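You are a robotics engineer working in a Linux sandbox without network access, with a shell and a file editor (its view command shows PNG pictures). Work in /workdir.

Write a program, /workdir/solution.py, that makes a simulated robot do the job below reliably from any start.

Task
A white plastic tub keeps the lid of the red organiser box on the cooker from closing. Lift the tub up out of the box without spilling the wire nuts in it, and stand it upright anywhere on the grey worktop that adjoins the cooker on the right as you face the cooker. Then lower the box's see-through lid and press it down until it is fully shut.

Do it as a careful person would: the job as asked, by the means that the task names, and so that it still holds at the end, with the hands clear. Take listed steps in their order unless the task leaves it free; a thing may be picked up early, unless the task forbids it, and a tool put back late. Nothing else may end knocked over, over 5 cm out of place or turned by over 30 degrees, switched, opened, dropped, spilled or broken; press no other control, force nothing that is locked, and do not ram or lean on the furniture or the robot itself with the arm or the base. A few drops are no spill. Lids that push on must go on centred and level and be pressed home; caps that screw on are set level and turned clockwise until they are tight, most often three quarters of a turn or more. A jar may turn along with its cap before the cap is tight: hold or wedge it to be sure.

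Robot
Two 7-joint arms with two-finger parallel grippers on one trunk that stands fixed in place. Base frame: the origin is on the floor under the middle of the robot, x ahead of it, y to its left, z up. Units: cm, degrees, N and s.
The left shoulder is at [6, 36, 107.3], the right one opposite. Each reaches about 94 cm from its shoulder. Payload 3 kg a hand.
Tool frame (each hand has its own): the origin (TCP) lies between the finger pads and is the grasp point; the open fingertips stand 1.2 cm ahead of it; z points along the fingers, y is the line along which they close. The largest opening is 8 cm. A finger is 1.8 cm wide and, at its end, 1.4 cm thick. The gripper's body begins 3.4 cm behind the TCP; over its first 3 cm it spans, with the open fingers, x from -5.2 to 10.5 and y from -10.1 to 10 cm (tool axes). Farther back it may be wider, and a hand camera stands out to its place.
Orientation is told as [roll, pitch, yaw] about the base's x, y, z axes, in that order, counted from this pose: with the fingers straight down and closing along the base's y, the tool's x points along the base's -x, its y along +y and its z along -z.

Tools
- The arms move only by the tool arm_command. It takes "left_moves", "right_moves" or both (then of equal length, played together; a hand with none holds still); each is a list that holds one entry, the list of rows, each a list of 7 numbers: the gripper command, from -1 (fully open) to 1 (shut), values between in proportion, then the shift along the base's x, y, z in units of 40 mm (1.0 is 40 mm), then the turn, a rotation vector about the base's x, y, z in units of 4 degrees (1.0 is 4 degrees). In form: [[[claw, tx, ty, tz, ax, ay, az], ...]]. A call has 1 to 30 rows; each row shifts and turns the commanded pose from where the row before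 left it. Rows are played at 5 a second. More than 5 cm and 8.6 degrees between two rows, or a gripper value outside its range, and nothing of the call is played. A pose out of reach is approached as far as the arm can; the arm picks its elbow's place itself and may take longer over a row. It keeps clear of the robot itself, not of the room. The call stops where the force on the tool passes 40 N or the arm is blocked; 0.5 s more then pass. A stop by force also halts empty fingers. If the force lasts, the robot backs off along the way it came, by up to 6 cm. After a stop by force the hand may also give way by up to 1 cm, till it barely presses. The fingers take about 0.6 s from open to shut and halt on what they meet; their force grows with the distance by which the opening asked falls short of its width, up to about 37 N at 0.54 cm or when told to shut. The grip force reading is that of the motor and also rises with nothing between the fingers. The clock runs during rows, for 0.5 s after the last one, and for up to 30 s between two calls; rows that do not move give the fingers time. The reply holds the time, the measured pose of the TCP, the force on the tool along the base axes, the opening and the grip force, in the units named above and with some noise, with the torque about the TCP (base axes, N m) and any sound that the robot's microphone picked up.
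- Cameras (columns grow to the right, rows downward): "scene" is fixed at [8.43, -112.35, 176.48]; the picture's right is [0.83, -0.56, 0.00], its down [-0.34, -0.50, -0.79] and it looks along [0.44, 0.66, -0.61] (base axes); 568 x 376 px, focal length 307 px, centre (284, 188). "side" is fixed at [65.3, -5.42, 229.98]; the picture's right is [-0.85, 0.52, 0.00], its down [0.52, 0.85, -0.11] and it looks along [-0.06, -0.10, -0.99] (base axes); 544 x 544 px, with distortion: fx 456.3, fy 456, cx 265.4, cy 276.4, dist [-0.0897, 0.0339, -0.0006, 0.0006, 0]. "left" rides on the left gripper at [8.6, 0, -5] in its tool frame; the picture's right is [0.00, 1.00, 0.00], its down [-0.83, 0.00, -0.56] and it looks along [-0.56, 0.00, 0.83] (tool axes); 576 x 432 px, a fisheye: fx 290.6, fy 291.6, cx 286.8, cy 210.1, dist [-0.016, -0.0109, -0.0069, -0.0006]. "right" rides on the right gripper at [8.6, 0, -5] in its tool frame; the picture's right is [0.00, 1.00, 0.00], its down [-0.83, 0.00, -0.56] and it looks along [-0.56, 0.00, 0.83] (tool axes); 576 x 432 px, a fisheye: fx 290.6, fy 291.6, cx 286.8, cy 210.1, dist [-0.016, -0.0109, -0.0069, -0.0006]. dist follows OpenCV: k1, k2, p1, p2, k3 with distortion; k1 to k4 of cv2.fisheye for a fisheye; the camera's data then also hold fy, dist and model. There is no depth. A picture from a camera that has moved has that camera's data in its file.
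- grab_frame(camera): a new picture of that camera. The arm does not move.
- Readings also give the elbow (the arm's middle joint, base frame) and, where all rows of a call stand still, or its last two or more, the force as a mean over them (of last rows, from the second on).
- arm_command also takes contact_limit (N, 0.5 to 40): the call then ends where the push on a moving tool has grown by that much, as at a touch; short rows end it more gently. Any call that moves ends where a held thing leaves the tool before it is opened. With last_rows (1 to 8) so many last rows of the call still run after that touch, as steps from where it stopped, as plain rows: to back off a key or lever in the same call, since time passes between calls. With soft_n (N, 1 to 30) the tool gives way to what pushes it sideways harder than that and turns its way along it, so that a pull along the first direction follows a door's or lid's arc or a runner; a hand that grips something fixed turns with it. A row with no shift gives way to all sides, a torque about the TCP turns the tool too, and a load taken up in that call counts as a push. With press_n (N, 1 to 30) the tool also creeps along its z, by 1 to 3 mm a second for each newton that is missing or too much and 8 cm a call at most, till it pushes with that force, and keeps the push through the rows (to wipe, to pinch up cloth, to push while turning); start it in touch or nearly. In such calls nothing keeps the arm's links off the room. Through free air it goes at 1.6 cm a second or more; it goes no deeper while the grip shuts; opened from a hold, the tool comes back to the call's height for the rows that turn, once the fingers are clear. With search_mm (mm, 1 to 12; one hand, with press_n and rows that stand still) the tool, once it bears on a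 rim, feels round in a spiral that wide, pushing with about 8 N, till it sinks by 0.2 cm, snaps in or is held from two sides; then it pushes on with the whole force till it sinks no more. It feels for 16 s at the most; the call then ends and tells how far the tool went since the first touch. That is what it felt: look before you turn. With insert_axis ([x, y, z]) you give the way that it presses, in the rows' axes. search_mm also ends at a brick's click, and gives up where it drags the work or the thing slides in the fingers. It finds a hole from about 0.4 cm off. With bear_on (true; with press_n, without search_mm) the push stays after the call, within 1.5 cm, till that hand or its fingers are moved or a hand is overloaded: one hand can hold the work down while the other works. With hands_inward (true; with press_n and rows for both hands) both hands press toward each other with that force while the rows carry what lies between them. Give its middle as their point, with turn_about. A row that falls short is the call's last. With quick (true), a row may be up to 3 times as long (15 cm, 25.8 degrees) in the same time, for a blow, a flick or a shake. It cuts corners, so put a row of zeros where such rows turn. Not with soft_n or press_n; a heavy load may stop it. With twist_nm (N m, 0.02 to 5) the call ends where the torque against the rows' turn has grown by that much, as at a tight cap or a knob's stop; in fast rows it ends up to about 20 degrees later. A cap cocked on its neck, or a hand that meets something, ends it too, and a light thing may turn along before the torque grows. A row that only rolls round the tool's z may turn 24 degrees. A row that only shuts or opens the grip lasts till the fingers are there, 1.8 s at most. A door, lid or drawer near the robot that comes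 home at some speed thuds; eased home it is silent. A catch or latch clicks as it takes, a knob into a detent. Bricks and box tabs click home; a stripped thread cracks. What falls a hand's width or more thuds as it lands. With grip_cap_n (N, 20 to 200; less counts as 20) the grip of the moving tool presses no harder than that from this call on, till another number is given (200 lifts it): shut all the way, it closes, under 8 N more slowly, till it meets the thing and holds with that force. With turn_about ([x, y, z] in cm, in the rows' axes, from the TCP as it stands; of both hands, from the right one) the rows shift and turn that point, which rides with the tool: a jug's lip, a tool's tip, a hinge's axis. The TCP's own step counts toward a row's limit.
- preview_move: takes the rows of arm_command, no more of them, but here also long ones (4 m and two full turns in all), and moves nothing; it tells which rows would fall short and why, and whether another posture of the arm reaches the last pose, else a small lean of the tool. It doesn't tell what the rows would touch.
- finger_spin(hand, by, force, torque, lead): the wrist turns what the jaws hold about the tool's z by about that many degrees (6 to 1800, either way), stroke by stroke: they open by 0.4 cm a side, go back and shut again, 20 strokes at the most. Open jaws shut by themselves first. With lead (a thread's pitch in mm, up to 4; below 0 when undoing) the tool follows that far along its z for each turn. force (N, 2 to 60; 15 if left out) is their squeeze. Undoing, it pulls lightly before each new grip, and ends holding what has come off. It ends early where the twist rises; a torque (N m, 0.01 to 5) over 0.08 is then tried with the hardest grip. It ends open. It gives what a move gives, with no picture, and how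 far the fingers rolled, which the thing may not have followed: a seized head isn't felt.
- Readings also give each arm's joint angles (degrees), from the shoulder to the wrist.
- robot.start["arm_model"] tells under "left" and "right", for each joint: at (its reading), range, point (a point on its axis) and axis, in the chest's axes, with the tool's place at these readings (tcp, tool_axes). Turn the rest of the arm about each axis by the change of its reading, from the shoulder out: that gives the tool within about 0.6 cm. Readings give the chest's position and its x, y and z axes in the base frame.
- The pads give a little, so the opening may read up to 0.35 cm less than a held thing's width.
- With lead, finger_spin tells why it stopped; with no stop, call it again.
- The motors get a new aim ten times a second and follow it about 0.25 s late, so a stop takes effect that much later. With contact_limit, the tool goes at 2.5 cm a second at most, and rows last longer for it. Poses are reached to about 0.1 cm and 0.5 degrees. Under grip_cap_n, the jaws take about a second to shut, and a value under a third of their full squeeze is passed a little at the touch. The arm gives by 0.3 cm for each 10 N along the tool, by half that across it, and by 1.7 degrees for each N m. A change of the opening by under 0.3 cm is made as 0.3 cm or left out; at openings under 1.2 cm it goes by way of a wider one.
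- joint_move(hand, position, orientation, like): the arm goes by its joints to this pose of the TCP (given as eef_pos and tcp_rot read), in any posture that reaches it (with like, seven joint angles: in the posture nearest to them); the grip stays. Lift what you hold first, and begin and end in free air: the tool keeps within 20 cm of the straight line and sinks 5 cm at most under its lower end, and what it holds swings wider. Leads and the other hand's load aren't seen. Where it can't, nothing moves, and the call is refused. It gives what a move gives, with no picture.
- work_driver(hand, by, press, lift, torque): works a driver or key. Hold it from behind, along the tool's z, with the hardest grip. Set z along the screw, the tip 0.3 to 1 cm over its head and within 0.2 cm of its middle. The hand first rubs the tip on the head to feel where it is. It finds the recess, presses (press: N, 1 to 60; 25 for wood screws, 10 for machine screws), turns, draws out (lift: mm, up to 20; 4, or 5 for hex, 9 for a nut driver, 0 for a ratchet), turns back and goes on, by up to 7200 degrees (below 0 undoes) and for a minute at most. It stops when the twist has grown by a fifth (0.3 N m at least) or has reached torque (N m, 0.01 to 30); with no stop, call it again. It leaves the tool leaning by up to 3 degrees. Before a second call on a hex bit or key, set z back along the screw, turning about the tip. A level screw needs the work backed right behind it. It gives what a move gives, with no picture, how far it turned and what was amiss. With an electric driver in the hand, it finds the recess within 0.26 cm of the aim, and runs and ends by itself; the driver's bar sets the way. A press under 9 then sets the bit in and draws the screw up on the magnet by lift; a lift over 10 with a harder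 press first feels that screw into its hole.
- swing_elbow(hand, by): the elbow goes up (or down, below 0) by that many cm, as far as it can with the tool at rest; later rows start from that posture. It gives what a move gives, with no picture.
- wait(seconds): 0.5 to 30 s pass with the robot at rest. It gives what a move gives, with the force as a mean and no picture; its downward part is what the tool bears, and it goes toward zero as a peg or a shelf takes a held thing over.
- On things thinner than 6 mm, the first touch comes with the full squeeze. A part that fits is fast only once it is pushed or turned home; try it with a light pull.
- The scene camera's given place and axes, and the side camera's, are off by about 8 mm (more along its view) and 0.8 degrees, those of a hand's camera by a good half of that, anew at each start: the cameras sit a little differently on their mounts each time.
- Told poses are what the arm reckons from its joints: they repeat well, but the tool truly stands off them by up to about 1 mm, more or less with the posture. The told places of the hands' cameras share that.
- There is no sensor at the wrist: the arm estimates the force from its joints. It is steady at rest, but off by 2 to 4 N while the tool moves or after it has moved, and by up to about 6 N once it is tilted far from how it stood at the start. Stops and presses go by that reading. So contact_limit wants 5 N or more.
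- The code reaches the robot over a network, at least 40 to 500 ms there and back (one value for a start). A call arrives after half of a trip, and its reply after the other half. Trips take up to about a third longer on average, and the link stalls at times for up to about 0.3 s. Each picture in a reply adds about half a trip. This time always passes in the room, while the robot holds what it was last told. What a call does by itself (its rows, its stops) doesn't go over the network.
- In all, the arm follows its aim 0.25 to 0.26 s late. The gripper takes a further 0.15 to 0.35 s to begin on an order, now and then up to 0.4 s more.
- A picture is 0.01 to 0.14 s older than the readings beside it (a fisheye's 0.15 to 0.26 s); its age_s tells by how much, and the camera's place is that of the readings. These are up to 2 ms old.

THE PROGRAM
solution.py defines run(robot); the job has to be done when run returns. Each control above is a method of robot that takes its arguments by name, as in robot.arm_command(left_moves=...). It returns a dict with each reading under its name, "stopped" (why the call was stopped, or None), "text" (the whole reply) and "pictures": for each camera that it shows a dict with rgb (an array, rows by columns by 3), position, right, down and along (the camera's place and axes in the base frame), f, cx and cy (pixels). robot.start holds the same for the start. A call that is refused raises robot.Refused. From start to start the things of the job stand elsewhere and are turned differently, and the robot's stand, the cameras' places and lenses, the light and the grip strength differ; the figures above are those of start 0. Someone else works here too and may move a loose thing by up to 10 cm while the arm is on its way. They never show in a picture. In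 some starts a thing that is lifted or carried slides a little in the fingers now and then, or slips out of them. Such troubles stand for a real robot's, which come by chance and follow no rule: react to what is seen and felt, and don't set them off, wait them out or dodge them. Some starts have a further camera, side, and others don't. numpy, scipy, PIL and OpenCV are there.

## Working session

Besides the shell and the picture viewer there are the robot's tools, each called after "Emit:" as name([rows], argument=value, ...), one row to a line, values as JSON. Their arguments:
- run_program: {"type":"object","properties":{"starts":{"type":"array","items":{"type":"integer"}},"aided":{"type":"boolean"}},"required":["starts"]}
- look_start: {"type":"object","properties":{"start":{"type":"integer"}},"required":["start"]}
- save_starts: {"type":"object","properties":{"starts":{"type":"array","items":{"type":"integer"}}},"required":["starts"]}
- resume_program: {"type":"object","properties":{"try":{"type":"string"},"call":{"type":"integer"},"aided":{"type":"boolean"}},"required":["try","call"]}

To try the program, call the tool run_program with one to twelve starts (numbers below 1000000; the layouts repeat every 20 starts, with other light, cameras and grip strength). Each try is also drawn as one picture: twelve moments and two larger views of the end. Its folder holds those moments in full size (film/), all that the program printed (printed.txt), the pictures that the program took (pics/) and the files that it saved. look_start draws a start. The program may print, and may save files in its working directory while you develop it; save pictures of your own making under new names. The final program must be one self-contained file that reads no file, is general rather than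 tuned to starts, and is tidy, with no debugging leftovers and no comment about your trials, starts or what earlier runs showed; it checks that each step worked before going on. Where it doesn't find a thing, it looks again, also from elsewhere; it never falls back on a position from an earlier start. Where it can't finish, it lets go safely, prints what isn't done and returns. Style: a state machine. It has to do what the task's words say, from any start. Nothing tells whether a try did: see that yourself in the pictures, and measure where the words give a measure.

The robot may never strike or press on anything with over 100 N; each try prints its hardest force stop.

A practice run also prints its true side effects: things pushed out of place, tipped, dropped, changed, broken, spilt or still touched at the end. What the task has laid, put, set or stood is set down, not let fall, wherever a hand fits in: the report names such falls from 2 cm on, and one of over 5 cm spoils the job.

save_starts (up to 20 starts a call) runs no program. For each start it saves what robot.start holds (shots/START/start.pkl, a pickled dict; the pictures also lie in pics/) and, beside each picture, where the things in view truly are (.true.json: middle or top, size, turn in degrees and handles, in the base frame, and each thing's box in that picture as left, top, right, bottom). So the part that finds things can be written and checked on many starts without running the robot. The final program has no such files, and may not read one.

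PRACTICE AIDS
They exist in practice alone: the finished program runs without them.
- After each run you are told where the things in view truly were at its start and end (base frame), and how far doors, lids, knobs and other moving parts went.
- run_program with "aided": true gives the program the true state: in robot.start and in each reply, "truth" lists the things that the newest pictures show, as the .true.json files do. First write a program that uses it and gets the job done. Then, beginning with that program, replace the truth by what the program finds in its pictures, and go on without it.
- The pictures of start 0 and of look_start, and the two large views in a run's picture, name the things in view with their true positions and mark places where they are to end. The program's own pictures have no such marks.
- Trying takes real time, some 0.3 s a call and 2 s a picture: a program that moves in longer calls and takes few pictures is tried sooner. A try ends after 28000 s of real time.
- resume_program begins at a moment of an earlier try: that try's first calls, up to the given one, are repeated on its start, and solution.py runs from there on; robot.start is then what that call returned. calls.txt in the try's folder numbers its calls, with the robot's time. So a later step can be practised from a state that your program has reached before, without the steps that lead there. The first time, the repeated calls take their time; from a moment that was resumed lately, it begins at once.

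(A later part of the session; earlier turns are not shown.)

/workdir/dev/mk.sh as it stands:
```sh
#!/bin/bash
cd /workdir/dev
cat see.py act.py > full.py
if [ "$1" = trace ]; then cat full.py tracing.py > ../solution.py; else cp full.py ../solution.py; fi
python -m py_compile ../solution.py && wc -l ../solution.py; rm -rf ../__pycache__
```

```bash
cd /workdir/dev; ./mk.sh; cat /workdir/solution.py
```

```text
879 ../solution.py
"""Takes the tub out of the organiser box, stands it on the worktop and presses the lid shut.

Units are cm, degrees and N, in the robot's base frame. Only the shapes of the things are known
beforehand; their places come from the hand cameras and from touch. Job is the state machine.
"""
from collections import Counter
from dataclasses import dataclass
from enum import Enum, auto
from itertools import product

import cv2
import numpy as np
from scipy import ndimage
from scipy.optimize import least_squares
from scipy.spatial.transform import Rotation

UP = np.array([0.0, 0.0, 1.0])

# The things.
BOX_DEPTH, BOX_WIDTH, BOX_HEIGHT, BOX_WALL, BOX_FLOOR = 23.8, 36.0, 4.6, 0.6, 0.5
DIVIDER_ASIDE, DIVIDER_DROP = 6.0, 0.2
CORNERS = (47.0, 133.0, 227.0, 313.0)   # of a compartment, as seen from its middle
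HINGE_BACK, HINGE_RISE = 12.25, 0.9
LID_LENGTH, LID_SKIN, TAB_LENGTH, TAB_WIDTH = 24.4, 0.4, 2.1, 8.0
TUB_RADIUS, TUB_HEIGHT, TUB_TAPER = 4.38, 8.0, 6.4

# The arm, and the gripper in its tool frame.
ARM_LENGTH, WRIST_BACK, WRIST_ASIDE = 71.9, 20.7, 8.8
ROW_UNIT, ROWS_PER_CALL = 4.0, 30
FULL_OPENING, FINGERTIP = 8.0, 1.2
PAD_CORNER = (0.75, 0.95, 1.1)
FINGERS_DOWN = np.diag([-1.0, 1.0, -1.0])
HAND_HULL = np.array([*product(np.linspace(-5.2, 10.5, 6), np.linspace(-10.1, 10.1, 7), (-3.4, -6.4)),
                      *product((-6.0, 0.0, 6.0), (-6.0, 0.0, 6.0), np.arange(-26.0, -8.0, 4.0))])

# The handling.
PINCH_DEPTHS = {0: 2.7, 8: 2.5, 16: 2.1, 24: 1.6}   # of the TCP under the rim, by the fingers' lean
PINCH_OPENING = 1.8
PINCH_FORCE = 20
HOVER = 7.5                 # of the hand over the pinch, where it takes its last look
LIFT_DRIFT = 0.8            # of the tub towards the hand while it is lifted, as its wall slopes
CARRY_GAP, LANDING_GAP = 2.8, 1.0   # of the tub's foot over what it passes, and over its spot
LIFT_PACE, CARRY_PACE = 2.2, 4.6    # cm a row
TOUCH_FORCE = 6
WORKTOP_ROOM = {16.0: 0.0, 14.0: 0.5, 12.5: 1.5, 11.0: 4.0, 8.5: 10.0}     # beside the tub's middle, and its cost
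ROOM_AHEAD = 0.7            # the share of that room that is wanted before and behind the tub
REACH_SPARE = 1.0           # of the wrist, short of a stretched arm
LID_LOW = 16.0              # the angle under which the lid is pressed
LID_SHUT, LID_LATCHED = 1.2, 3.2    # the angles under which it looks shut, without and with a click
PRESS_RADIUS = 23.0         # of the fingertips from the hinge
PRESS_FORCES = (22, 30, 38)
LANE_AHEAD, LANE_HEIGHT = 18.0, 20.0    # of the free air before the box, where the hands travel
MOST_VISITS = 8             # to one state


def unit(vector):
    return vector / np.linalg.norm(vector, axis=-1, keepdims=True)


def heading(degrees):
    """Level unit vectors at these angles from the base's x."""
    angle = np.radians(degrees)
    return np.stack([np.cos(angle), np.sin(angle), np.zeros_like(angle)], axis=-1)


def turn(axis, degrees):
    return Rotation.from_rotvec(np.radians(degrees) * np.asarray(axis, float)).as_matrix()


def level_grid(middle, steps):
    return middle + np.stack(np.broadcast_arrays(steps[:, None], steps[None, :], 0.0), axis=-1)


def segments(ends, spacing):
    """Points along straight segments, and their tangents."""
    points, tangents = [], []
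    for first, last in np.asarray(ends, float):
        count = max(2, int(np.linalg.norm(last - first) / spacing))
        points.append(np.linspace(first, last, count))
        tangents.append(np.tile(unit(last - first), (count, 1)))
    return np.vstack(points), np.vstack(tangents)


@dataclass
class Pose:
    """A place of the TCP, with the tool's axes as columns."""
    point: np.ndarray
    axes: np.ndarray

    def shifted(self, by):
        return Pose(self.point + by, self.axes)

    def turn_to(self, other):
        return Rotation.from_matrix(other.axes @ self.axes.T).as_rotvec(degrees=True)

    def towards(self, other, share):
        return Pose(self.point + share * (other.point - self.point), turn(self.turn_to(other), share) @ self.axes)

    def distance(self, other):
        return float(np.linalg.norm(other.point - self.point))

    def place(self, points):
        return self.point + points @ self.axes.T


@dataclass
class Box:
    """The organiser: the middle of its open top, the way from front to hinge, the lid's angle."""
    top: np.ndarray
    yaw: float
    lid: float = None

    @property
    def axes(self):
        """Rows: towards the hinge, along it to the left, up."""
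        return np.array([heading(self.yaw), heading(self.yaw + 90.0), UP])

    @property
    def hinge(self):
        return self.place([HINGE_BACK, 0.0, HINGE_RISE])

    def place(self, points):
        return self.top + np.asarray(points, float) @ self.axes

    def local(self, points):
        return (points - self.top) @ self.axes.T

    def gap_under(self, points):
        """The least height of these points over the box or over the level that it stands on."""
        local = self.local(points)
        over_box = np.all(np.abs(local[:, :2]) < np.array([BOX_DEPTH, BOX_WIDTH]) / 2 + 1.5, axis=1)
        return float(np.min(local[:, 2] + BOX_HEIGHT * ~over_box))

    def lid_axes(self, angle):
        """Rows: outward from the hinge, along it to the left, out of the lid's upper face."""
        return np.diag([-1.0, 1.0, 1.0]) @ self.axes @ turn(self.axes[1], angle).T

    def on_lid(self, angle, points):
        return self.hinge + np.asarray(points, float) @ self.lid_axes(angle)

    def lid_towards(self, point):
        """The angle at which the lid would point at this point."""
        x, _, z = self.axes @ (point - self.hinge)
        return float(np.degrees(np.arctan2(z, -x)))

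    def lid_distance(self, points):
        length = LID_LENGTH + TAB_LENGTH
        local = (points - self.on_lid(self.lid, [length / 2, 0, 0])) @ self.lid_axes(self.lid).T
        return float(np.linalg.norm(np.maximum(np.abs(local) - [length / 2, BOX_WIDTH / 2, 0], 0), axis=-1).min())

    def hand_axes(self, lean):
        """The tool square to the box, its fingers leaning from straight down towards the hinge."""
        return turn(UP, self.yaw) @ turn([0, 1, 0], -lean) @ FINGERS_DOWN


@dataclass
class Tub:
    """The middle of the tub's rim and the axis that points out of its mouth."""
    rim: np.ndarray
    axis: np.ndarray

    @property
    def tilt(self):
        return float(np.degrees(np.arccos(np.clip(self.axis[2], -1, 1))))

    @property
    def foot(self):
        return self.rim - TUB_HEIGHT * self.axis

    @property
    def frame(self):
        return Pose(self.rim, turn(unit(np.cross(UP, self.axis) + 1e-12), self.tilt))

    def carried(self, before, after):
        """The tub after the hand that holds it has gone from one pose to another."""
        rotation = after.axes @ before.axes.T
        return Tub(after.point + rotation @ (self.rim - before.point), rotation @ self.axis)


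@dataclass
class Worktop:
    """A grid of points on the worktop's level, each with its distance to the nearest edge or thing."""
    points: np.ndarray
    room: np.ndarray

    def room_at(self, point):
        return float(self.room.flat[np.linalg.norm(self.points - point, axis=-1).argmin()])

    def spot(self, room, near):
        free = self.points[self.room >= room]
        return free[np.linalg.norm(free - near, axis=1).argmin()] if len(free) else None


# ------------------------------------------------------------------------------------ seeing

class View:
    """A hand camera's picture, white-balanced, with its fisheye model.

    mount is how far the camera truly sits from its told place, in the picture's axes.
    """

    def __init__(self, picture, mount):
        rgb = np.asarray(picture["rgb"], np.float32)
        least = rgb.min(axis=2)
        white = np.median(rgb[least >= np.percentile(least, 75)], axis=0)
        red, green, blue = np.moveaxis(cv2.GaussianBlur(rgb / np.maximum(white, 1), (0, 0), 0.7), 2, 0)
        self.colours = np.dstack([red, green, blue])
        self.whiteness = (green + blue) / 2
        self.redness = red - green - np.maximum(green - blue, 0)
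        self.deep_red = self.redness > 0.3 * (red + green + 0.1)
        self.axes = np.array([picture["right"], picture["down"], picture["along"]], float)
        self.origin = np.array(picture["position"], float) + mount @ self.axes
        self.focal = np.array([picture["f"], picture.get("fy", picture["f"])], float)
        self.centre = np.array([picture["cx"], picture["cy"]], float)
        self.bend = np.append(np.asarray(picture.get("dist", np.zeros(4)), float)[3::-1], 1.0)

    def pixels(self, points):
        local = (points - self.origin) @ self.axes.T
        across = np.linalg.norm(local[..., :2], axis=-1) + 1e-9
        angle = np.minimum(np.arctan2(across, local[..., 2]), 1.35)
        stretch = angle * np.polyval(self.bend, angle ** 2) / across
        return local[..., :2] * stretch[..., None] * self.focal + self.centre

    def rays(self, pixels):
        flat = (pixels - self.centre) / self.focal
        bent = np.linalg.norm(flat, axis=-1, keepdims=True) + 1e-9
        angle = bent
        for _ in range(8):
            angle = bent / np.polyval(self.bend, np.minimum(angle, 1.35) ** 2)
        return np.concatenate([flat * np.sin(angle) / bent, np.cos(angle)], axis=-1) @ self.axes

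    def shows(self, points):
        """Which points lie in the picture, clear of its dark corners and of the gripper's body."""
        pixels = self.pixels(points)
        rows, columns = self.whiteness.shape
        flat = (pixels - self.centre) / self.focal
        inside = np.all((pixels > 3) & (pixels < [columns - 4, rows - 4]), axis=-1)
        above_body = flat[..., 1] < 0.6 - 0.22 * flat[..., 0] ** 2
        return inside & above_body & (np.linalg.norm(flat, axis=-1) < 0.97)

    @staticmethod
    def read(channel, pixels):
        """A channel's values at a two-dimensional array of pixel places."""
        return cv2.remap(np.asarray(channel, np.float32), pixels.astype(np.float32), None, cv2.INTER_LINEAR,
                         borderMode=cv2.BORDER_REPLICATE)

    def across(self, channel, points, tangents, offsets):
        """A channel's profiles across a curve: the points' pixels, their normals and the profiles."""
        pixels = self.pixels(points)
        normals = unit(self.pixels(points + 0.05 * tangents) - pixels + 1e-9)[:, ::-1] * [1.0, -1.0]
        return pixels, normals, self.read(channel, pixels[:, None] + offsets[:, None] * normals[:, None])


def find_mount(view, pose, opening):
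    """How far the camera sits from its told place, from where the black finger pads show; or None."""
    face, thick, tip = PAD_CORNER
    edges = [((y, tip), (0.0, 1.0)) for y in np.linspace(0.15, thick - 0.15, 8)]
    edges += [((thick, z), (1.0, 0.0)) for z in np.linspace(tip - 1.4, tip - 0.15, 8)]
    dark = [np.subtract(point, 0.07 * np.array(outward)) for point, outward in edges]
    dark += list(product((0.3, thick - 0.3), (tip - 0.4, tip - 1.2)))
    light = [np.add(point, 0.07 * np.array(outward)) for point, outward in edges]
    points = pose.place(np.array([(face, side * (opening / 2 + y), z) for y, z in dark + light for side in (-1, 1)]))
    weights = np.repeat([0.5 / len(dark), -0.5 / len(light)], [2 * len(dark), 2 * len(light)])
    darkness = np.clip((0.5 - cv2.GaussianBlur(view.colours.max(axis=2), (0, 0), 0.7)) / 0.25, 0, 1)
    mount = np.zeros(3)
    for step, counts in ((0.12, (11, 11, 20)), (0.03, (5, 5, 8))):
        trials = mount + step * np.array(list(product(*(range(-count, count + 1) for count in counts))))
        scores = view.read(darkness, view.pixels(points - (trials @ view.axes)[:, None])) @ weights
        mount = trials[scores.argmax()]
    return mount if scores.max() > 0.55 else None


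def fit_ridges(view, channel, curve, pose, reaches, prior=lambda pose: []):
    """Shifts a pose until curve(pose) lies on thin bright lines of the channel.

    Returns the pose and the share of the curve that shows such a line.
    """
    for reach in reaches:
        points, tangents = curve(pose)
        offsets = np.arange(-reach - 2.0, reach + 2.1, 0.25)
        pixels, normals, profiles = view.across(channel, points, tangents, offsets)
        ridges = 2 * profiles[:, 8:-8] - profiles[:, :-16] - profiles[:, 16:]
        shift = offsets[8:-8][ridges.argmax(axis=1)]
        weight = np.clip(ridges.max(axis=1) / 0.08, 0, 1) * (np.abs(shift) < reach) * view.shows(points)
        found = pixels + shift[:, None] * normals

        def gaps(trial):
            return ((view.pixels(curve(trial)[0]) - found) * normals).sum(axis=1)

        pose = least_squares(lambda trial: np.append(weight * gaps(trial), prior(trial)), pose,
                             loss="cauchy", f_scale=0.4 * reach, max_nfev=30).x
    return pose, float(np.mean(weight * (np.abs(gaps(pose)) < 1.0)))


def red_patches(view):
    """The edge pixels of the largest deep red patches in a picture."""
    red = ndimage.binary_opening(view.deep_red, np.ones((2, 2)))
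    labels, _ = ndimage.label(ndimage.binary_dilation(red, iterations=2))
    areas = np.bincount(labels[red], minlength=1)
    for label in np.argsort(-areas)[:3]:
        if areas[label] > 600:
            patch = red & (labels == label)
            yield np.argwhere(patch & ~ndimage.binary_erosion(patch))[:, ::-1].astype(float)


def box_behind(view, edge):
    """A rough pose (x, y, z, yaw) of the box whose red silhouette has these edge pixels."""
    rays = view.rays(edge)
    forward = unit(rays.mean(axis=0))
    sideways = unit(np.cross(forward, view.axes[1]))
    directions = heading(np.arange(0.0, 360.0, 5.0))[:, :2] @ np.array([sideways, np.cross(forward, sideways)])
    x, y = BOX_DEPTH / 2 - BOX_WALL, BOX_WIDTH / 2 - BOX_WALL
    corners = list(product((-x, x), (-y, y), (0.0, BOX_WALL - BOX_HEIGHT)))

    def extents(vectors):
        return (vectors @ directions.T / np.maximum(vectors @ forward, 0.1)[:, None]).max(axis=0) * view.focal[0]

    level = rays[:, :2] / np.maximum(-rays[:, 2:], 0.05)
    middle, sides, angle = cv2.minAreaRect(level.astype(np.float32))
    drop = np.sqrt(BOX_DEPTH * BOX_WIDTH / max(sides[0] * sides[1], 1e-3))
    yaw = (angle + (90.0 if sides[0] > sides[1] else 0.0) + 90.0) % 180.0 - 90.0
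    seen = extents(rays)
    return least_squares(lambda pose: extents(Box(pose[:3], pose[3]).place(corners) - view.origin) - seen,
                         np.append(view.origin + drop * np.array([*middle, -1.0]), yaw), loss="soft_l1").x


def find_box(view, known=None):
    """The box, fitted to the tops of its walls and dividers, or None."""
    x, y = (BOX_DEPTH - BOX_WALL) / 2, (BOX_WIDTH - BOX_WALL) / 2
    lengthwise = [(-x, 0.0), (0.0, -DIVIDER_DROP), (x, 0.0)]
    crosswise = [(-y, 0.0), (-DIVIDER_ASIDE, -DIVIDER_DROP), (DIVIDER_ASIDE, -DIVIDER_DROP), (y, 0.0)]
    points, tangents = segments([[(at, 1.5 - y, z), (at, y - 1.5, z)] for at, z in lengthwise]
< truncated lines 335-547 >
...and
    azimuth: float      # of the place on the rim
    lean: int           # of the fingers, along the wall
    flip: int           # which finger goes inside
    spot: np.ndarray

    @property
    def depth(self):
        return PINCH_DEPTHS[abs(self.lean)]

    def pose(self, tub, height=0.0):
        """The fingers deep astride the wall, or drawn up along it by this height."""
        outward = heading(self.azimuth)
        wall = turn(np.cross(UP, outward), TUB_TAPER)
        down, across = wall @ -UP, wall @ outward
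        closing, fingers = self.flip * across, turn(across, self.lean) @ down
        frame = tub.frame
        return Pose(frame.place(TUB_RADIUS * outward + (self.depth - height) * down),
                    frame.axes @ np.column_stack([np.cross(closing, fingers), closing, fingers]))

    def route(self, box, tub):
        """The places of the tub's rim: up, along the box past its end, down again, just over the spot."""
        x, y, _ = box.local(tub.rim + LIFT_DRIFT * heading(self.azimuth))
        high = CARRY_GAP + TUB_HEIGHT
        low, past = high - BOX_HEIGHT, -(BOX_WIDTH / 2 + TUB_RADIUS + 1.5)
        legs = [(x, y, high), (x, past, high), (x, past - 6.0, low)] if y > past + 1.5 else [(x, y, low)]
        return [*box.place(legs), self.spot + (LANDING_GAP + TUB_HEIGHT) * UP]

    def cost(self, box, tub):
        """How awkward the pinch is on the whole way to its spot; infinite where the hand would not fit."""
        grasp = self.pose(tub)
        poses = [self.pose(tub, HOVER), grasp, *(carrying(tub, grasp, rim) for rim in self.route(box, tub)),
                 self.pose(Tub(self.spot + TUB_HEIGHT * UP, UP), HOVER)]
        spare, twist = min(map(self.hand.spare, poses)), max(map(self.hand.twist, poses))
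        if spare < REACH_SPARE or twist > 100.0:
            return np.inf
        hull = np.vstack([first.towards(second, share).place(HAND_HULL)
                          for first, second in zip(poses, poses[1:]) for share in (0.0, 0.33, 0.67, 1.0)])
        lid_gap = box.lid_distance(hull)
        if lid_gap < 2.0 or box.gap_under(hull) < 1.5:
            return np.inf
        return (8.0 * (PINCH_DEPTHS[0] - self.depth) + 0.5 * max(4.0 - spare, 0.0) + max(5.0 - lid_gap, 0.0)
                + twist / 60)


def carrying(tub, pose, rim):
    """Where a hand that holds the tub at pose has to be for the tub to be upright with its rim there."""
    righting = tub.frame.axes.T
    return Pose(rim + righting @ (pose.point - tub.rim), righting @ pose.axes)


def plan_pinch(hands, box, tub, worktop):
    """The least awkward pinch and spot, or None. The outer finger goes into a corner of the compartment."""
    leans = sorted({sign * lean for lean in PINCH_DEPTHS for sign in (1, -1)})
    best, least = None, np.inf
    for room, room_cost in WORKTOP_ROOM.items():
        spot = worktop.spot(room, tub.foot)
        if spot is None or room_cost > least:
            continue
        for choice in product(hands, box.yaw + np.array(CORNERS), leans, (1, -1)):
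            pinch = Pinch(*choice, spot)
            cost = room_cost + pinch.cost(box, tub)
            if cost < least:
                best, least = pinch, cost
    return best


def lid_sweep(box, lean):
    """The poses that put shut fingers behind the lid's tab, and those that draw the lid down from there.

    The fingers lean by this share of the lid's angle.
    """
    def pose(angle, radius, off):
        return Pose(box.on_lid(angle, [radius, 0.0, off]), box.hand_axes(lean * angle))

    middle = LID_LENGTH + TAB_LENGTH / 2
    return ([pose(box.lid, middle + 4.5, 3.0), pose(box.lid, middle, 2.6)],
            [pose(angle, middle - 0.2, 1.4) for angle in np.linspace(box.lid, LID_LOW / 2, 16)])


# ------------------------------------------------------------------------------------ the job

class State(Enum):
    FIND_BOX = auto()
    FIND_WORKTOP = auto()
    SURVEY = auto()
    FIND_TUB = auto()
    APPROACH_TUB = auto()
    PINCH_TUB = auto()
    CARRY_TUB = auto()
    SET_TUB_DOWN = auto()
    LOWER_LID = auto()
    PRESS_LID = auto()
    DONE = auto()
    STUCK = auto()


class Job:
    """The state machine: each state's method does one step, checks it and returns the next state."""

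    def __init__(self, robot):
        self.robot = robot
        self.hands = (Hand(robot, "left"), Hand(robot, "right"))
        self.hand = self.hands[0]
        self.box = self.worktop = self.tub = self.pinch = None
        self.tub_stands = self.latched = False
        self.visits = Counter()

    def run(self):
        steps = {
            State.FIND_BOX: self.find_box, State.FIND_WORKTOP: self.find_worktop, State.SURVEY: self.survey,
            State.FIND_TUB: self.find_tub, State.APPROACH_TUB: self.approach_tub, State.PINCH_TUB: self.pinch_tub,
            State.CARRY_TUB: self.carry_tub, State.SET_TUB_DOWN: self.set_tub_down,
            State.LOWER_LID: self.lower_lid, State.PRESS_LID: self.press_lid,
        }
        state = last = State.FIND_BOX
        while state in steps and self.visits[state] < MOST_VISITS:
            self.visits[state] += 1
            try:
                state, last = steps[state](), state
            except self.robot.Refused as refusal:
                print(f"A call was refused: {refusal}")
                state, last = State.STUCK, state
        self.finish(state is State.DONE, last)

    # Helpers.

    def lane(self, pose):
        """The nearest pose in the free air before the box."""
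        if self.box is None:
            return pose
        x, y, z = self.box.local(pose.point)
        return Pose(self.box.place([min(x, -LANE_AHEAD), y, max(z, LANE_HEIGHT)]), pose.axes)

    def travel(self, hand, goal):
        """Takes an empty hand to a pose by way of the lane; returns whether it got there."""
        return hand.is_at(goal) or hand.move(self.lane(hand.pose), self.lane(goal), goal) or (
            not hand.reading["stopped"] and hand.move(goal))

    def use(self, hand):
        """Makes room for a hand by sending the other one to rest."""
        self.hand = hand
        for other in self.hands:
            if other is not hand:
                self.travel(other, other.rest)

    def look_for(self, find, poses):
        """Looks from one pose after the other until find makes something of a picture; else None."""
        for pose in poses:
            self.travel(self.hand, pose)
            found = find(self.hand.look())
            if found is not None:
                return found
        return None

    def viewpoints(self, aside, lean):
        """Poses in the lane that look towards the back, this far to the left of the box's middle."""
        return [Pose(self.box.place([x, aside + y, z]), self.box.hand_axes(lean))
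                for x, y, z in ((-22, 0, 30), (-20, 8, 26), (-20, -8, 26), (-27, 0, 35))]

    def see_tub_again(self):
        """Takes a new look at the tub; returns how far it is from where it was thought to be."""
        tub = find_tub(self.hand.look(), self.tub.rim, 12.0)
        if tub is None:
            return np.inf
        moved, self.tub = float(np.linalg.norm(tub.rim - self.tub.rim)), tub
        return moved

    def touch_down(self):
        """Lowers the held tub till it bears on something; returns whether it does."""
        before, floor = self.hand.pose, self.box.top[2] - BOX_HEIGHT - 2.5
        touched = self.hand.feel(before.shifted((floor - self.tub.foot[2]) * UP), pace=0.2)
        self.tub = self.tub.carried(before, self.hand.pose)
        return touched

    def let_go(self):
        """Opens the fingers and draws them up out of the tub."""
        self.hand.grip(PINCH_OPENING)
        along_wall = self.pinch.pose(self.tub, HOVER).point - self.pinch.pose(self.tub).point
        self.hand.move(self.hand.pose.shifted(along_wall), pace=1.0)

    # States.

    def find_box(self):
        """Looks for the box from where each hand is, then from its rest, turned to either side."""
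        self.box = None
        for hand in self.hands:
            self.hand = hand
            around = [Pose(hand.rest.point, turn(UP, yaw) @ turn([0, 1, 0], -20.0) @ FINGERS_DOWN)
                      for yaw in (0.0, 35.0, -35.0)]
            self.box = self.look_for(find_box, [hand.pose, *around])
            if self.box is not None:
                return State.FIND_WORKTOP if self.worktop is None else State.SURVEY
        return State.STUCK

    def find_worktop(self):
        self.use(self.hands[1])
        self.worktop = self.look_for(lambda view: find_worktop(view, self.box), self.viewpoints(-45.0, 0.0))
        return State.STUCK if self.worktop is None else State.SURVEY

    def survey(self):
        """Measures the box and its lid anew, and picks what is to be done next."""
        def measure(view):
            box = find_box(view, self.box) or self.box
            angle = find_lid(view, box)
            return None if angle is None else Box(box.top, box.yaw, angle)

        poses = self.viewpoints(0.0, 20.0)
        self.use(max(self.hands, key=lambda hand: hand.spare(poses[0])))
        box = self.look_for(measure, poses)
        if box is None:
            return State.FIND_BOX if self.visits[State.FIND_BOX] < 3 else State.STUCK
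        self.box = box
        if not self.tub_stands:
            return State.FIND_TUB
        if box.lid > LID_LOW:
            return State.LOWER_LID
        shut = box.lid < (LID_LATCHED if self.latched else LID_SHUT)
        return State.DONE if shut and self.visits[State.PRESS_LID] else State.PRESS_LID

    def find_tub(self):
        """Finds the tub, round its last place or in the box, and sees whether it stands on the worktop."""
        level = self.box.top[2] - BOX_HEIGHT
        middle = np.append((self.box.top if self.tub is None else self.tub.rim)[:2], level + TUB_HEIGHT)
        tub = self.look_for(lambda view: find_tub(view, middle, 20.0, np.arange(-1.2, 5.0, 0.6)),
                            [self.hand.pose, *self.viewpoints(self.box.local(middle)[1], 10.0)])
        if tub is None:
            return State.STUCK
        self.tub = tub
        self.tub_stands = (self.pinch is not None and tub.tilt < 8.0 and abs(tub.foot[2] - level) < 2.0
                           and self.worktop.room_at(tub.foot) > self.worktop.room_at(self.pinch.spot) - 2.5)
        return State.SURVEY if self.tub_stands else State.APPROACH_TUB

    def approach_tub(self):
        """Brings the open fingers over the wall, looking on the way whether the tub is still there."""
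        self.pinch = plan_pinch(self.hands, self.box, self.tub, self.worktop)
        if self.pinch is None:
            return State.STUCK
        self.use(self.pinch.hand)
        self.hand.opening = PINCH_OPENING
        if not self.travel(self.hand, self.lane(self.pinch.pose(self.tub, HOVER))) or self.see_tub_again() > 2.5:
            return State.SURVEY
        for _ in range(3):
            if not self.hand.move(self.pinch.pose(self.tub, HOVER), contact_limit=10):
                break
            moved = self.see_tub_again()
            if moved < 0.6:
                return State.PINCH_TUB
            if moved > 2.5:
                break
        return State.SURVEY

    def pinch_tub(self):
        """Lowers the fingers astride the wall and shuts them, a little higher if they touch the box."""
        goal = self.pinch.pose(self.tub)
        if self.hand.feel(goal, pace=0.4):
            self.hand.move(self.hand.pose.shifted(0.3 * UP))
        if self.hand.pose.distance(goal) < self.pinch.depth - 1.0:
            self.hand.grip(0.0)
        if self.hand.holds:
            return State.CARRY_TUB
        self.let_go()
        return State.SURVEY

    def carry_tub(self):
        """Lifts the tub clear of the box, then carries it low and upright in one smooth move."""
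        before = self.hand.pose
        route = [carrying(self.tub, before, rim) for rim in self.pinch.route(self.box, self.tub)]
        arrived = self.hand.move(*eased([before, route[0]], LIFT_PACE), *eased(route, CARRY_PACE), pace=CARRY_PACE)
        self.tub = self.tub.carried(before, self.hand.pose)
        if not self.hand.holds:
            self.let_go()
            return State.FIND_TUB
        return State.SET_TUB_DOWN if arrived else State.CARRY_TUB

    def set_tub_down(self):
        if not self.touch_down() and self.hand.holds:
            return State.CARRY_TUB
        self.let_go()
        return State.FIND_TUB

    def lower_lid(self):
        """Hooks shut fingers behind the lid's tab and follows its arc till the lid is nearly shut."""
        self.latched = False
        for lean in (0.35, 0.45, 0.55, 0.65):
            hook, arc = lid_sweep(self.box, lean)
            spare = {hand: min(map(hand.spare, hook + arc)) for hand in self.hands}
            if max(spare.values()) > 2.0 * REACH_SPARE:
                break
        else:
            return State.STUCK
        self.use(max(spare, key=spare.get))
        self.hand.opening = 0.0
        if self.travel(self.hand, hook[0]) and self.hand.move(hook[1], pace=0.5, contact_limit=10):
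            self.hand.move(*arc, pace=0.8, contact_limit=25)
        self.hand.move(self.hand.pose.shifted(4.0 * self.box.lid_axes(self.box.lid_towards(self.hand.pose.point))[2]))
        return State.SURVEY

    def press_lid(self):
        """Presses on the lid over its catch, harder each time, till the catch clicks."""
        shut = Pose(self.box.on_lid(0.0, [PRESS_RADIUS, 0.0, LID_SKIN + FINGERTIP]), self.box.hand_axes(0.0))
        over = shut.shifted((PRESS_RADIUS * np.tan(np.radians(max(self.box.lid, 0.0))) + 2.5) * UP)
        self.use(max(self.hands, key=lambda hand: hand.spare(shut)))
        self.hand.opening = 0.0
        if not self.travel(self.hand, over):
            return State.SURVEY
        clicks = self.hand.clicks
        for force in PRESS_FORCES:
            self.hand.move(shut.shifted(2.0 * UP), pace=0.4, contact_limit=force)
            self.hand.move(shut.shifted(-2.0 * UP), pace=0.14, contact_limit=force)
            if self.hand.clicks > clicks:
                self.latched = True
                break
        self.hand.move(over.shifted(3.0 * UP), pace=1.0)
        return State.SURVEY

    def finish(self, done, last):
        """Leaves both hands empty and clear, and tells what is not done."""
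        try:
            if self.hand.holds:
                self.touch_down()
                self.let_go()
            for hand in self.hands:
                self.travel(hand, hand.rest)
        except self.robot.Refused as refusal:
            print(f"The hands could not be cleared: {refusal}")
        if done:
            print("Done: the tub stands on the worktop and the lid is shut.")
        else:
            print(f"Stopped at {last.name}. Not done: "
                  + ("" if self.tub_stands else "the tub is not on the worktop, and ") + "the lid is not pressed shut.")


def run(robot):
    Job(robot).run()
```

```bash
sed -n 330,552p /workdir/solution.py
```

```text
    lengthwise = [(-x, 0.0), (0.0, -DIVIDER_DROP), (x, 0.0)]
    crosswise = [(-y, 0.0), (-DIVIDER_ASIDE, -DIVIDER_DROP), (DIVIDER_ASIDE, -DIVIDER_DROP), (y, 0.0)]
    points, tangents = segments([[(at, 1.5 - y, z), (at, y - 1.5, z)] for at, z in lengthwise]
                                + [[(1.5 - x, at, z), (x - 1.5, at, z)] for at, z in crosswise], 0.8)

    def curve(pose):
        box = Box(pose[:3], pose[3])
        return box.place(points), tangents @ box.axes

    guesses = [box_behind(view, edge) for edge in red_patches(view)]
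    if known is not None:
        guesses.append(np.append(known.top, known.yaw))
    fits = [fit_ridges(view, view.redness, curve, guess, (6, 4, 2, 2)) for guess in guesses]
    pose, share = max(fits, key=lambda fit: fit[1], default=(None, 0.0))
    return Box(pose[:3], pose[3]) if share > 0.55 else None


def find_lid(view, box):
    """The angle at which the lid's outline meets edges and no bare red shows through it, or None."""
    half, tab, end = BOX_WIDTH / 2, TAB_WIDTH / 2, LID_LENGTH + TAB_LENGTH
    edges = [[(6, -half), (LID_LENGTH, -half)], [(LID_LENGTH, -half), (LID_LENGTH, -tab)], [(end, -tab), (end, tab)],
             [(LID_LENGTH, tab), (LID_LENGTH, half)], [(LID_LENGTH, half), (6, half)]]
    points, tangents = segments(np.pad(edges, ((0, 0), (0, 0), (0, 1))), 0.4)
    face = np.array([list(product(np.arange(2.0, LID_LENGTH - 1), np.arange(2 - half, half - 1), [0.0]))])
    bare = view.deep_red.astype(np.float32)

    def score(angle):
        outline, covered = box.on_lid(angle, points), box.on_lid(angle, face)
        steps = []
        for channel in (view.whiteness, 3.0 * view.redness):
            profiles = view.across(channel, outline, tangents @ box.lid_axes(angle), np.arange(-3.0, 3.1))[2]
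            steps.append(ndimage.uniform_filter1d(profiles[:, 2:] - profiles[:, :-2], 5, axis=0))
        strength = np.hypot(*steps) @ np.array([1, 2, 3, 2, 1]) / 9
        return (np.mean(np.tanh(strength / 0.08) * view.shows(outline))
                - np.mean(view.read(bare, view.pixels(covered)) * view.shows(covered)))

    angles = np.arange(-4.0, 106.0, 0.5)
    scores = np.array([score(angle) for angle in angles])
    return float(angles[scores.argmax()]) if scores.max() > 0.45 else None


def ring_candidates(view, middle, span):
    """The likeliest middles of a level rim at the height of middle and within span of it, with scores."""
    cell, margin = 0.2, 26
    size = int(span / cell)
    grid = level_grid(middle, cell * np.arange(-size - margin, size + margin + 1))
    blur = max(0.3, 0.4 * cell * view.focal[0] / np.linalg.norm(middle - view.origin))
    flat = view.read(cv2.GaussianBlur(view.whiteness, (0, 0), blur), view.pixels(grid))
    shown = view.shows(grid)

    def shifted(image, by):
        row, column = margin + np.rint(by[:2] / cell).astype(int)
        return image[row:row + 2 * size + 1, column:column + 2 * size + 1]

    score = 0.0
    for way in heading(np.arange(0.0, 360.0, 7.5)):
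        inside, on, outside = (shifted(flat, (TUB_RADIUS + step) * way) for step in (-0.45, 0.0, 0.45))
        score = score + np.clip(2 * on - inside - outside, -0.1, 0.1) * shifted(shown, TUB_RADIUS * way)
    peaks = np.argwhere(score == ndimage.maximum_filter(score, 15))
    peaks = peaks[np.argsort(-score[tuple(peaks.T)])[:2]]
    return [(score[row, column], grid[row + margin, column + margin]) for row, column in peaks]


def fit_tub(view, guess):
    """Fits the rim from a guess; returns the tub and the share of the rim that shows."""
    ring = heading(np.arange(0.0, 360.0, 4.0))
    start = guess.frame.axes

    def axes(pose):
        return start @ turn([pose[3], pose[4], 0.0], 1.0)

    def curve(pose):
        return pose[:3] + TUB_RADIUS * ring @ axes(pose).T, np.cross(UP, ring) @ axes(pose).T

    pose, share = fit_ridges(view, view.whiteness, curve, np.append(guess.rim, [0.0, 0.0]), (5, 3, 2, 2),
                             prior=lambda pose: 0.1 * pose[3:])
    return Tub(pose[:3], axes(pose)[:, 2]), share


def find_tub(view, middle, span, heights=(-1.2, -0.6, 0.0, 0.6, 1.2)):
    """The tub with its rim within span of middle and about one of these heights over it, or None.

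    Where no level rim is found, leaning ones are tried.
    """
    candidates = [found for height in heights for found in ring_candidates(view, middle + height * UP, span)]
    rims = [rim for _, rim in sorted(candidates, key=lambda found: -found[0])]
    leaning = unit(UP + 0.35 * heading(np.arange(0.0, 360.0, 60.0)))
    for guesses in (product(rims[:5], [UP]), product(rims[:3], leaning)):
        tub, share = max((fit_tub(view, Tub(*guess)) for guess in guesses), key=lambda fit: fit[1])
        if share > 0.72:
            return tub
    return None


def find_worktop(view, box):
    """The widest plain grey area at the cooker's level that begins near the box's right side, or None."""
    cell = 0.5
    grid = level_grid(box.place([5.0, -BOX_WIDTH / 2 - 35.0, -BOX_HEIGHT]), np.arange(-50.0, 50.1, cell))
    colours = view.read(cv2.GaussianBlur(view.colours, (0, 0), 1.0), view.pixels(grid))
    logs = np.log(cv2.GaussianBlur(colours, (0, 0), 0.7) + 0.05)
    light, warmth = logs.mean(axis=2), logs[..., 0] - logs[..., 2]
    steepness = np.hypot(np.hypot(*np.gradient(light)), 2.0 * np.hypot(*np.gradient(warmth))) / cell
    local = box.local(grid)
    beyond = -local[..., 1] - BOX_WIDTH / 2
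    plain = (steepness < 0.06) & (np.abs(warmth) < 0.15) & (light > -1.0) & (beyond > 0) & view.shows(grid)
    labels, _ = ndimage.label(ndimage.binary_opening(plain, iterations=2))
    beside = labels[(beyond < 35.0) & (local[..., 0] > 0) & (local[..., 0] < BOX_DEPTH) & (labels > 0)]
    if not beside.size:
        return None
    top = labels == np.bincount(beside).argmax()
    holes, count = ndimage.label(ndimage.binary_fill_holes(top) & ~top)
    for hole in range(1, count + 1):
        if steepness[holes == hole].max() < 0.12:   # a gleam or a soft shadow, not a thing
            top |= holes == hole
    room = ndimage.distance_transform_edt(np.pad(top, 1), sampling=(cell / ROOM_AHEAD, cell))[1:-1, 1:-1]
    return Worktop(grid, room) if room.max() >= min(WORKTOP_ROOM) else None


# ------------------------------------------------------------------------------------ moving

def eased(poses, pace):
    """A pose for each row along straight legs, gathering speed up to pace cm a row and losing it again."""
    marks = np.cumsum([0.0, *(first.distance(second) for first, second in zip(poses, poses[1:]))])
    times = np.linspace(0.0, 1.0, max(int(1.5 * marks[-1] / pace), 4) + 2)[1:]
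    places = np.interp(marks[-1] * times ** 2 * (3.0 - 2.0 * times), marks, np.arange(len(poses)))
    legs = np.minimum(places.astype(int), len(poses) - 2)
    return [poses[leg].towards(poses[leg + 1], place - leg) for leg, place in zip(legs, places)]


class Hand:
    """One arm with its gripper and its camera."""

    def __init__(self, robot, side):
        self.robot, self.side, self.reading = robot, side, robot.start
        self.shoulder = np.add(robot.start["chest position"], robot.start["arm_model"][side]["point"][0])
        self.rest = Pose(self.shoulder + [30.0, self.shoulder[1] / 4, 28.0], FINGERS_DOWN)
        self.opening = FULL_OPENING
        self.mount = None
        self.clicks = 0

    @property
    def pose(self):
        rotation = Rotation.from_euler("xyz", self.reading[f"{self.side}_tcp_rot"], degrees=True)
        return Pose(np.array(self.reading[f"{self.side}_eef_pos"], float), rotation.as_matrix() @ FINGERS_DOWN)

    @property
    def width(self):
        return self.reading[f"{self.side}_gripper_width"]

    @property
    def holds(self):
        """Whether something as thin as the tub's wall keeps the shut fingers apart."""
        return self.opening == 0.0 and 0.1 < self.width < 1.2

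    def twist(self, pose):
        """How far the hand is turned about its fingers from facing away from the shoulder."""
        outward = unit((pose.point - self.shoulder)[:2])
        return float(np.degrees(np.arccos(np.clip(-unit(pose.axes[:2, 0]) @ outward, -1, 1))))

    def spare(self, pose):
        """How much reach the arm has left at a pose."""
        wrist = pose.place(np.array([0.0, 0.0, -WRIST_BACK])) - self.shoulder
        return ARM_LENGTH - float(np.hypot(np.linalg.norm(wrist[:2]) - WRIST_ASIDE, wrist[2]))

    def is_at(self, pose, within=0.6):
        return self.pose.distance(pose) < within and np.linalg.norm(self.pose.turn_to(pose)) < 4.0 * within

    def play(self, steps, **options):
        """Plays steps of a shift and a turn; returns whether nothing stopped them."""
        rows = [[1.0 - 2.0 * self.opening / FULL_OPENING, *(step / ROW_UNIT).tolist()] for step in steps]
        for first in range(0, len(rows), ROWS_PER_CALL):
            moves = {f"{self.side}_moves": [rows[first:first + ROWS_PER_CALL]]}
            self.reading = self.robot.arm_command(**moves, **options)
            self.clicks += any(line.startswith("heard") and "click" in line
                               for line in self.reading["text"].splitlines())
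            if self.reading["stopped"]:
                return False
        return True

    def move(self, *poses, pace=3.0, **options):
        """Goes straight from pose to pose, by pace cm a row at most; returns whether it got to the last."""
        steps, last = [], self.pose
        for pose in poses:
            step = np.append(pose.point - last.point, last.turn_to(pose))
            count = int(max(np.linalg.norm(step[:3]) / pace, np.linalg.norm(step[3:]) / min(4.0 * pace, 6.0))) + 1
            steps += [step / count] * count
            last = pose
        return self.play(steps + [np.zeros(6)], **options) and self.is_at(last)

    def feel(self, goal, pace):
        """Goes gently towards a pose; returns whether it touched something, by stopping twice at one place."""
        stop = None
        for _ in range(5):
            if self.move(goal, pace=pace, contact_limit=TOUCH_FORCE) or not self.reading["stopped"]:
                return False
            if stop is not None and self.is_at(stop, 0.3):
                break
            stop = self.pose
        return True

    def grip(self, opening):
        self.opening = opening
        self.play(np.zeros((5, 6)), grip_cap_n=PINCH_FORCE)

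    def look(self):
        """A new picture. The first one that shows the open fingers well also tells the camera's mount."""
        picture = self.robot.grab_frame(camera=self.side)["pictures"][self.side]
        if self.mount is None and self.opening == FULL_OPENING:
            self.mount = find_mount(View(picture, np.zeros(3)), self.pose, self.width)
        return View(picture, np.zeros(3) if self.mount is None else self.mount)


@dataclass
class Pinch:
    """A way to take the tub by its wall, and the spot on the worktop that it is carried to."""
    hand: Hand
    azimuth: float      # of the place on the rim
    lean: int           # of the fingers, along the wall
    flip: int           # which finger goes inside
    spot: np.ndarray

    @property
    def depth(self):
```

```bash
cd /workdir; ls; ls dev; ls tries 2>/dev/null | tail; cat dev/mk.sh dev/mkexp.sh; cat dev/tracing.py; cat dev/sum.py
```

```text
dev
pics
runs
shots
solution.py
start0
v
act.py
act_v1.py
act_v2.py
base.py
cam.py
e1.py
e2.py
e3.py
exp.py
exp_a.py
full.py
lk.py
mk.sh
mkexp.sh
mos.py
nuts.sh
ov.py
p_head.py
see.py
see_v1.py
see_v2.py
slide.py
sum.py
t1.py
t10.py
t11.py
t12.py
t2.py
t3.py
t4.py
t5.py
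t6.py
t7.py
t8.py
t9.py
tracing.py
#!/bin/bash
cd /workdir/dev
cat see.py act.py > full.py
if [ "$1" = trace ]; then cat full.py tracing.py > ../solution.py; else cp full.py ../solution.py; fi
python -m py_compile ../solution.py && wc -l ../solution.py; rm -rf ../__pycache__
#!/bin/bash
cd /workdir/dev; cat see.py act.py > full.py; (cat full.py; echo "VARIANT = $1"; cat exp.py) > ../solution.py


# ---- practice-only tracing
import pickle as _pk
_LOG = []
def _truth(r):
    out = ''
    for t in r.get('truth') or []:
        if 'lid' in t['name']: out += f" lid {t['now']}"
        elif 'cup' in t['name']: out += f" cup {t['centre']} {t['tilt']}"
        elif t['name'] == 'screw organiser': out += f" box {t['centre']}"
    cup = [t for t in r.get('truth') or [] if 'cup' in t['name']]
    if cup:
        c = np.array(cup[0]['centre'])
        for t in r['truth']:
            if 'nut' in t['name'] and np.linalg.norm((np.array(t['centre']) - c)[:2]) < 4.5:
                out += f" n{np.round(np.array(t['centre']) - c, 1).tolist()}/{t.get('tilt')}"
    return out
def _r(v, n=1): return np.round(v, n).tolist()
_file = open('trace.txt', 'w')
def _say(*a): print(*a, file=_file, flush=True)
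def _wrap(name):
    f = getattr(Job, name)
    def g(self):
        out = f(self)
        h = self.hand
        _say(f"== {name} -> {out.name} t={h.reading['time']} {h.side} w={h.width}",
             'box', self.box and (_r(self.box.top, 2), round(self.box.yaw, 1), self.box.lid),
             'tub', self.tub and (_r(self.tub.rim, 2), round(self.tub.tilt, 1)))
        if name == 'approach_tub' and self.pinch: _say('   pinch', self.pinch.hand.side, self.pinch.azimuth, self.pinch.lean, self.pinch.flip, _r(self.pinch.spot))
        _LOG.append(('state', name, out.name))
        _pk.dump(_LOG, open('log.pkl', 'wb'))
        return out
    setattr(Job, name, g)
for _n in State.__members__:
    if hasattr(Job, _n.lower()): _wrap(_n.lower())
_play = Hand.play
def _p(self, steps, **o):
    ok = _play(self, steps, **o)
    r = self.reading; s = self.side
    extra = [x[:110] for x in r['text'].split('\n') if not x.startswith(('left_', 'right_', 'time', 'chest')) and 'joints allow' not in x]
    _say('  ', r['time'], s[0], len(steps), o.get('contact_limit', ''), _r(r[s + '_eef_pos'], 2), _r(r[s + '_tcp_rot'], 0), 'F', r[s + '_ft_force'], 'w', self.width, _truth(r), extra or '')
    return ok
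Hand.play = _p
_look = Hand.look
def _l(self):
    grab = self.robot.grab_frame
    class _R:
        def grab_frame(_, **k):
            _l.last = grab(**k); return _l.last
    robot, self.robot = self.robot, _R()
    try: v = _look(self)
    finally: self.robot = robot
    _LOG.append(('look', self.side, _l.last, self.mount, self.pose.point, self.pose.axes, self.width))
    _say('   look', sum(x[0] == 'look' for x in _LOG) - 1, self.side, _truth(_l.last))
    return v
Hand.look = _l
_fit = fit_tub
def fit_tub(view, guess):
    import sys
    t, s = _fit(view, guess)
    if sys._getframe(1).f_code.co_name == 'carry_tub': _say('   held', _r(guess.rim, 2), '->', _r(t.rim, 2), round(t.tilt, 1), round(s, 2))
    return t, s
import re,sys,glob,os
for d in sorted(sum([glob.glob(f'/workdir/runs/{p}_start*') for p in sys.argv[1:]],[])):
    L=open(d+'/trace.txt').read().split('\n')
    z=lambda l: float(re.search(r'\[[-\d.]+, [-\d.]+, ([-\d.]+)\]',l).group(1))
    i=[k for k,l in enumerate(L) if l.startswith('== pinch_tub')][0]; j=[k for k,l in enumerate(L) if l.startswith('== set_tub_down')][0]
    ws=[re.search(r' w ([\d.]+)',l).group(1) for l in L[i-1:j-3] if ' w ' in l]
    print(os.path.basename(d),'z %.2f'%z(L[i-1]),'slide %.2f'%(z(L[j-2])-z(L[i-1])+1.0),*ws)
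```

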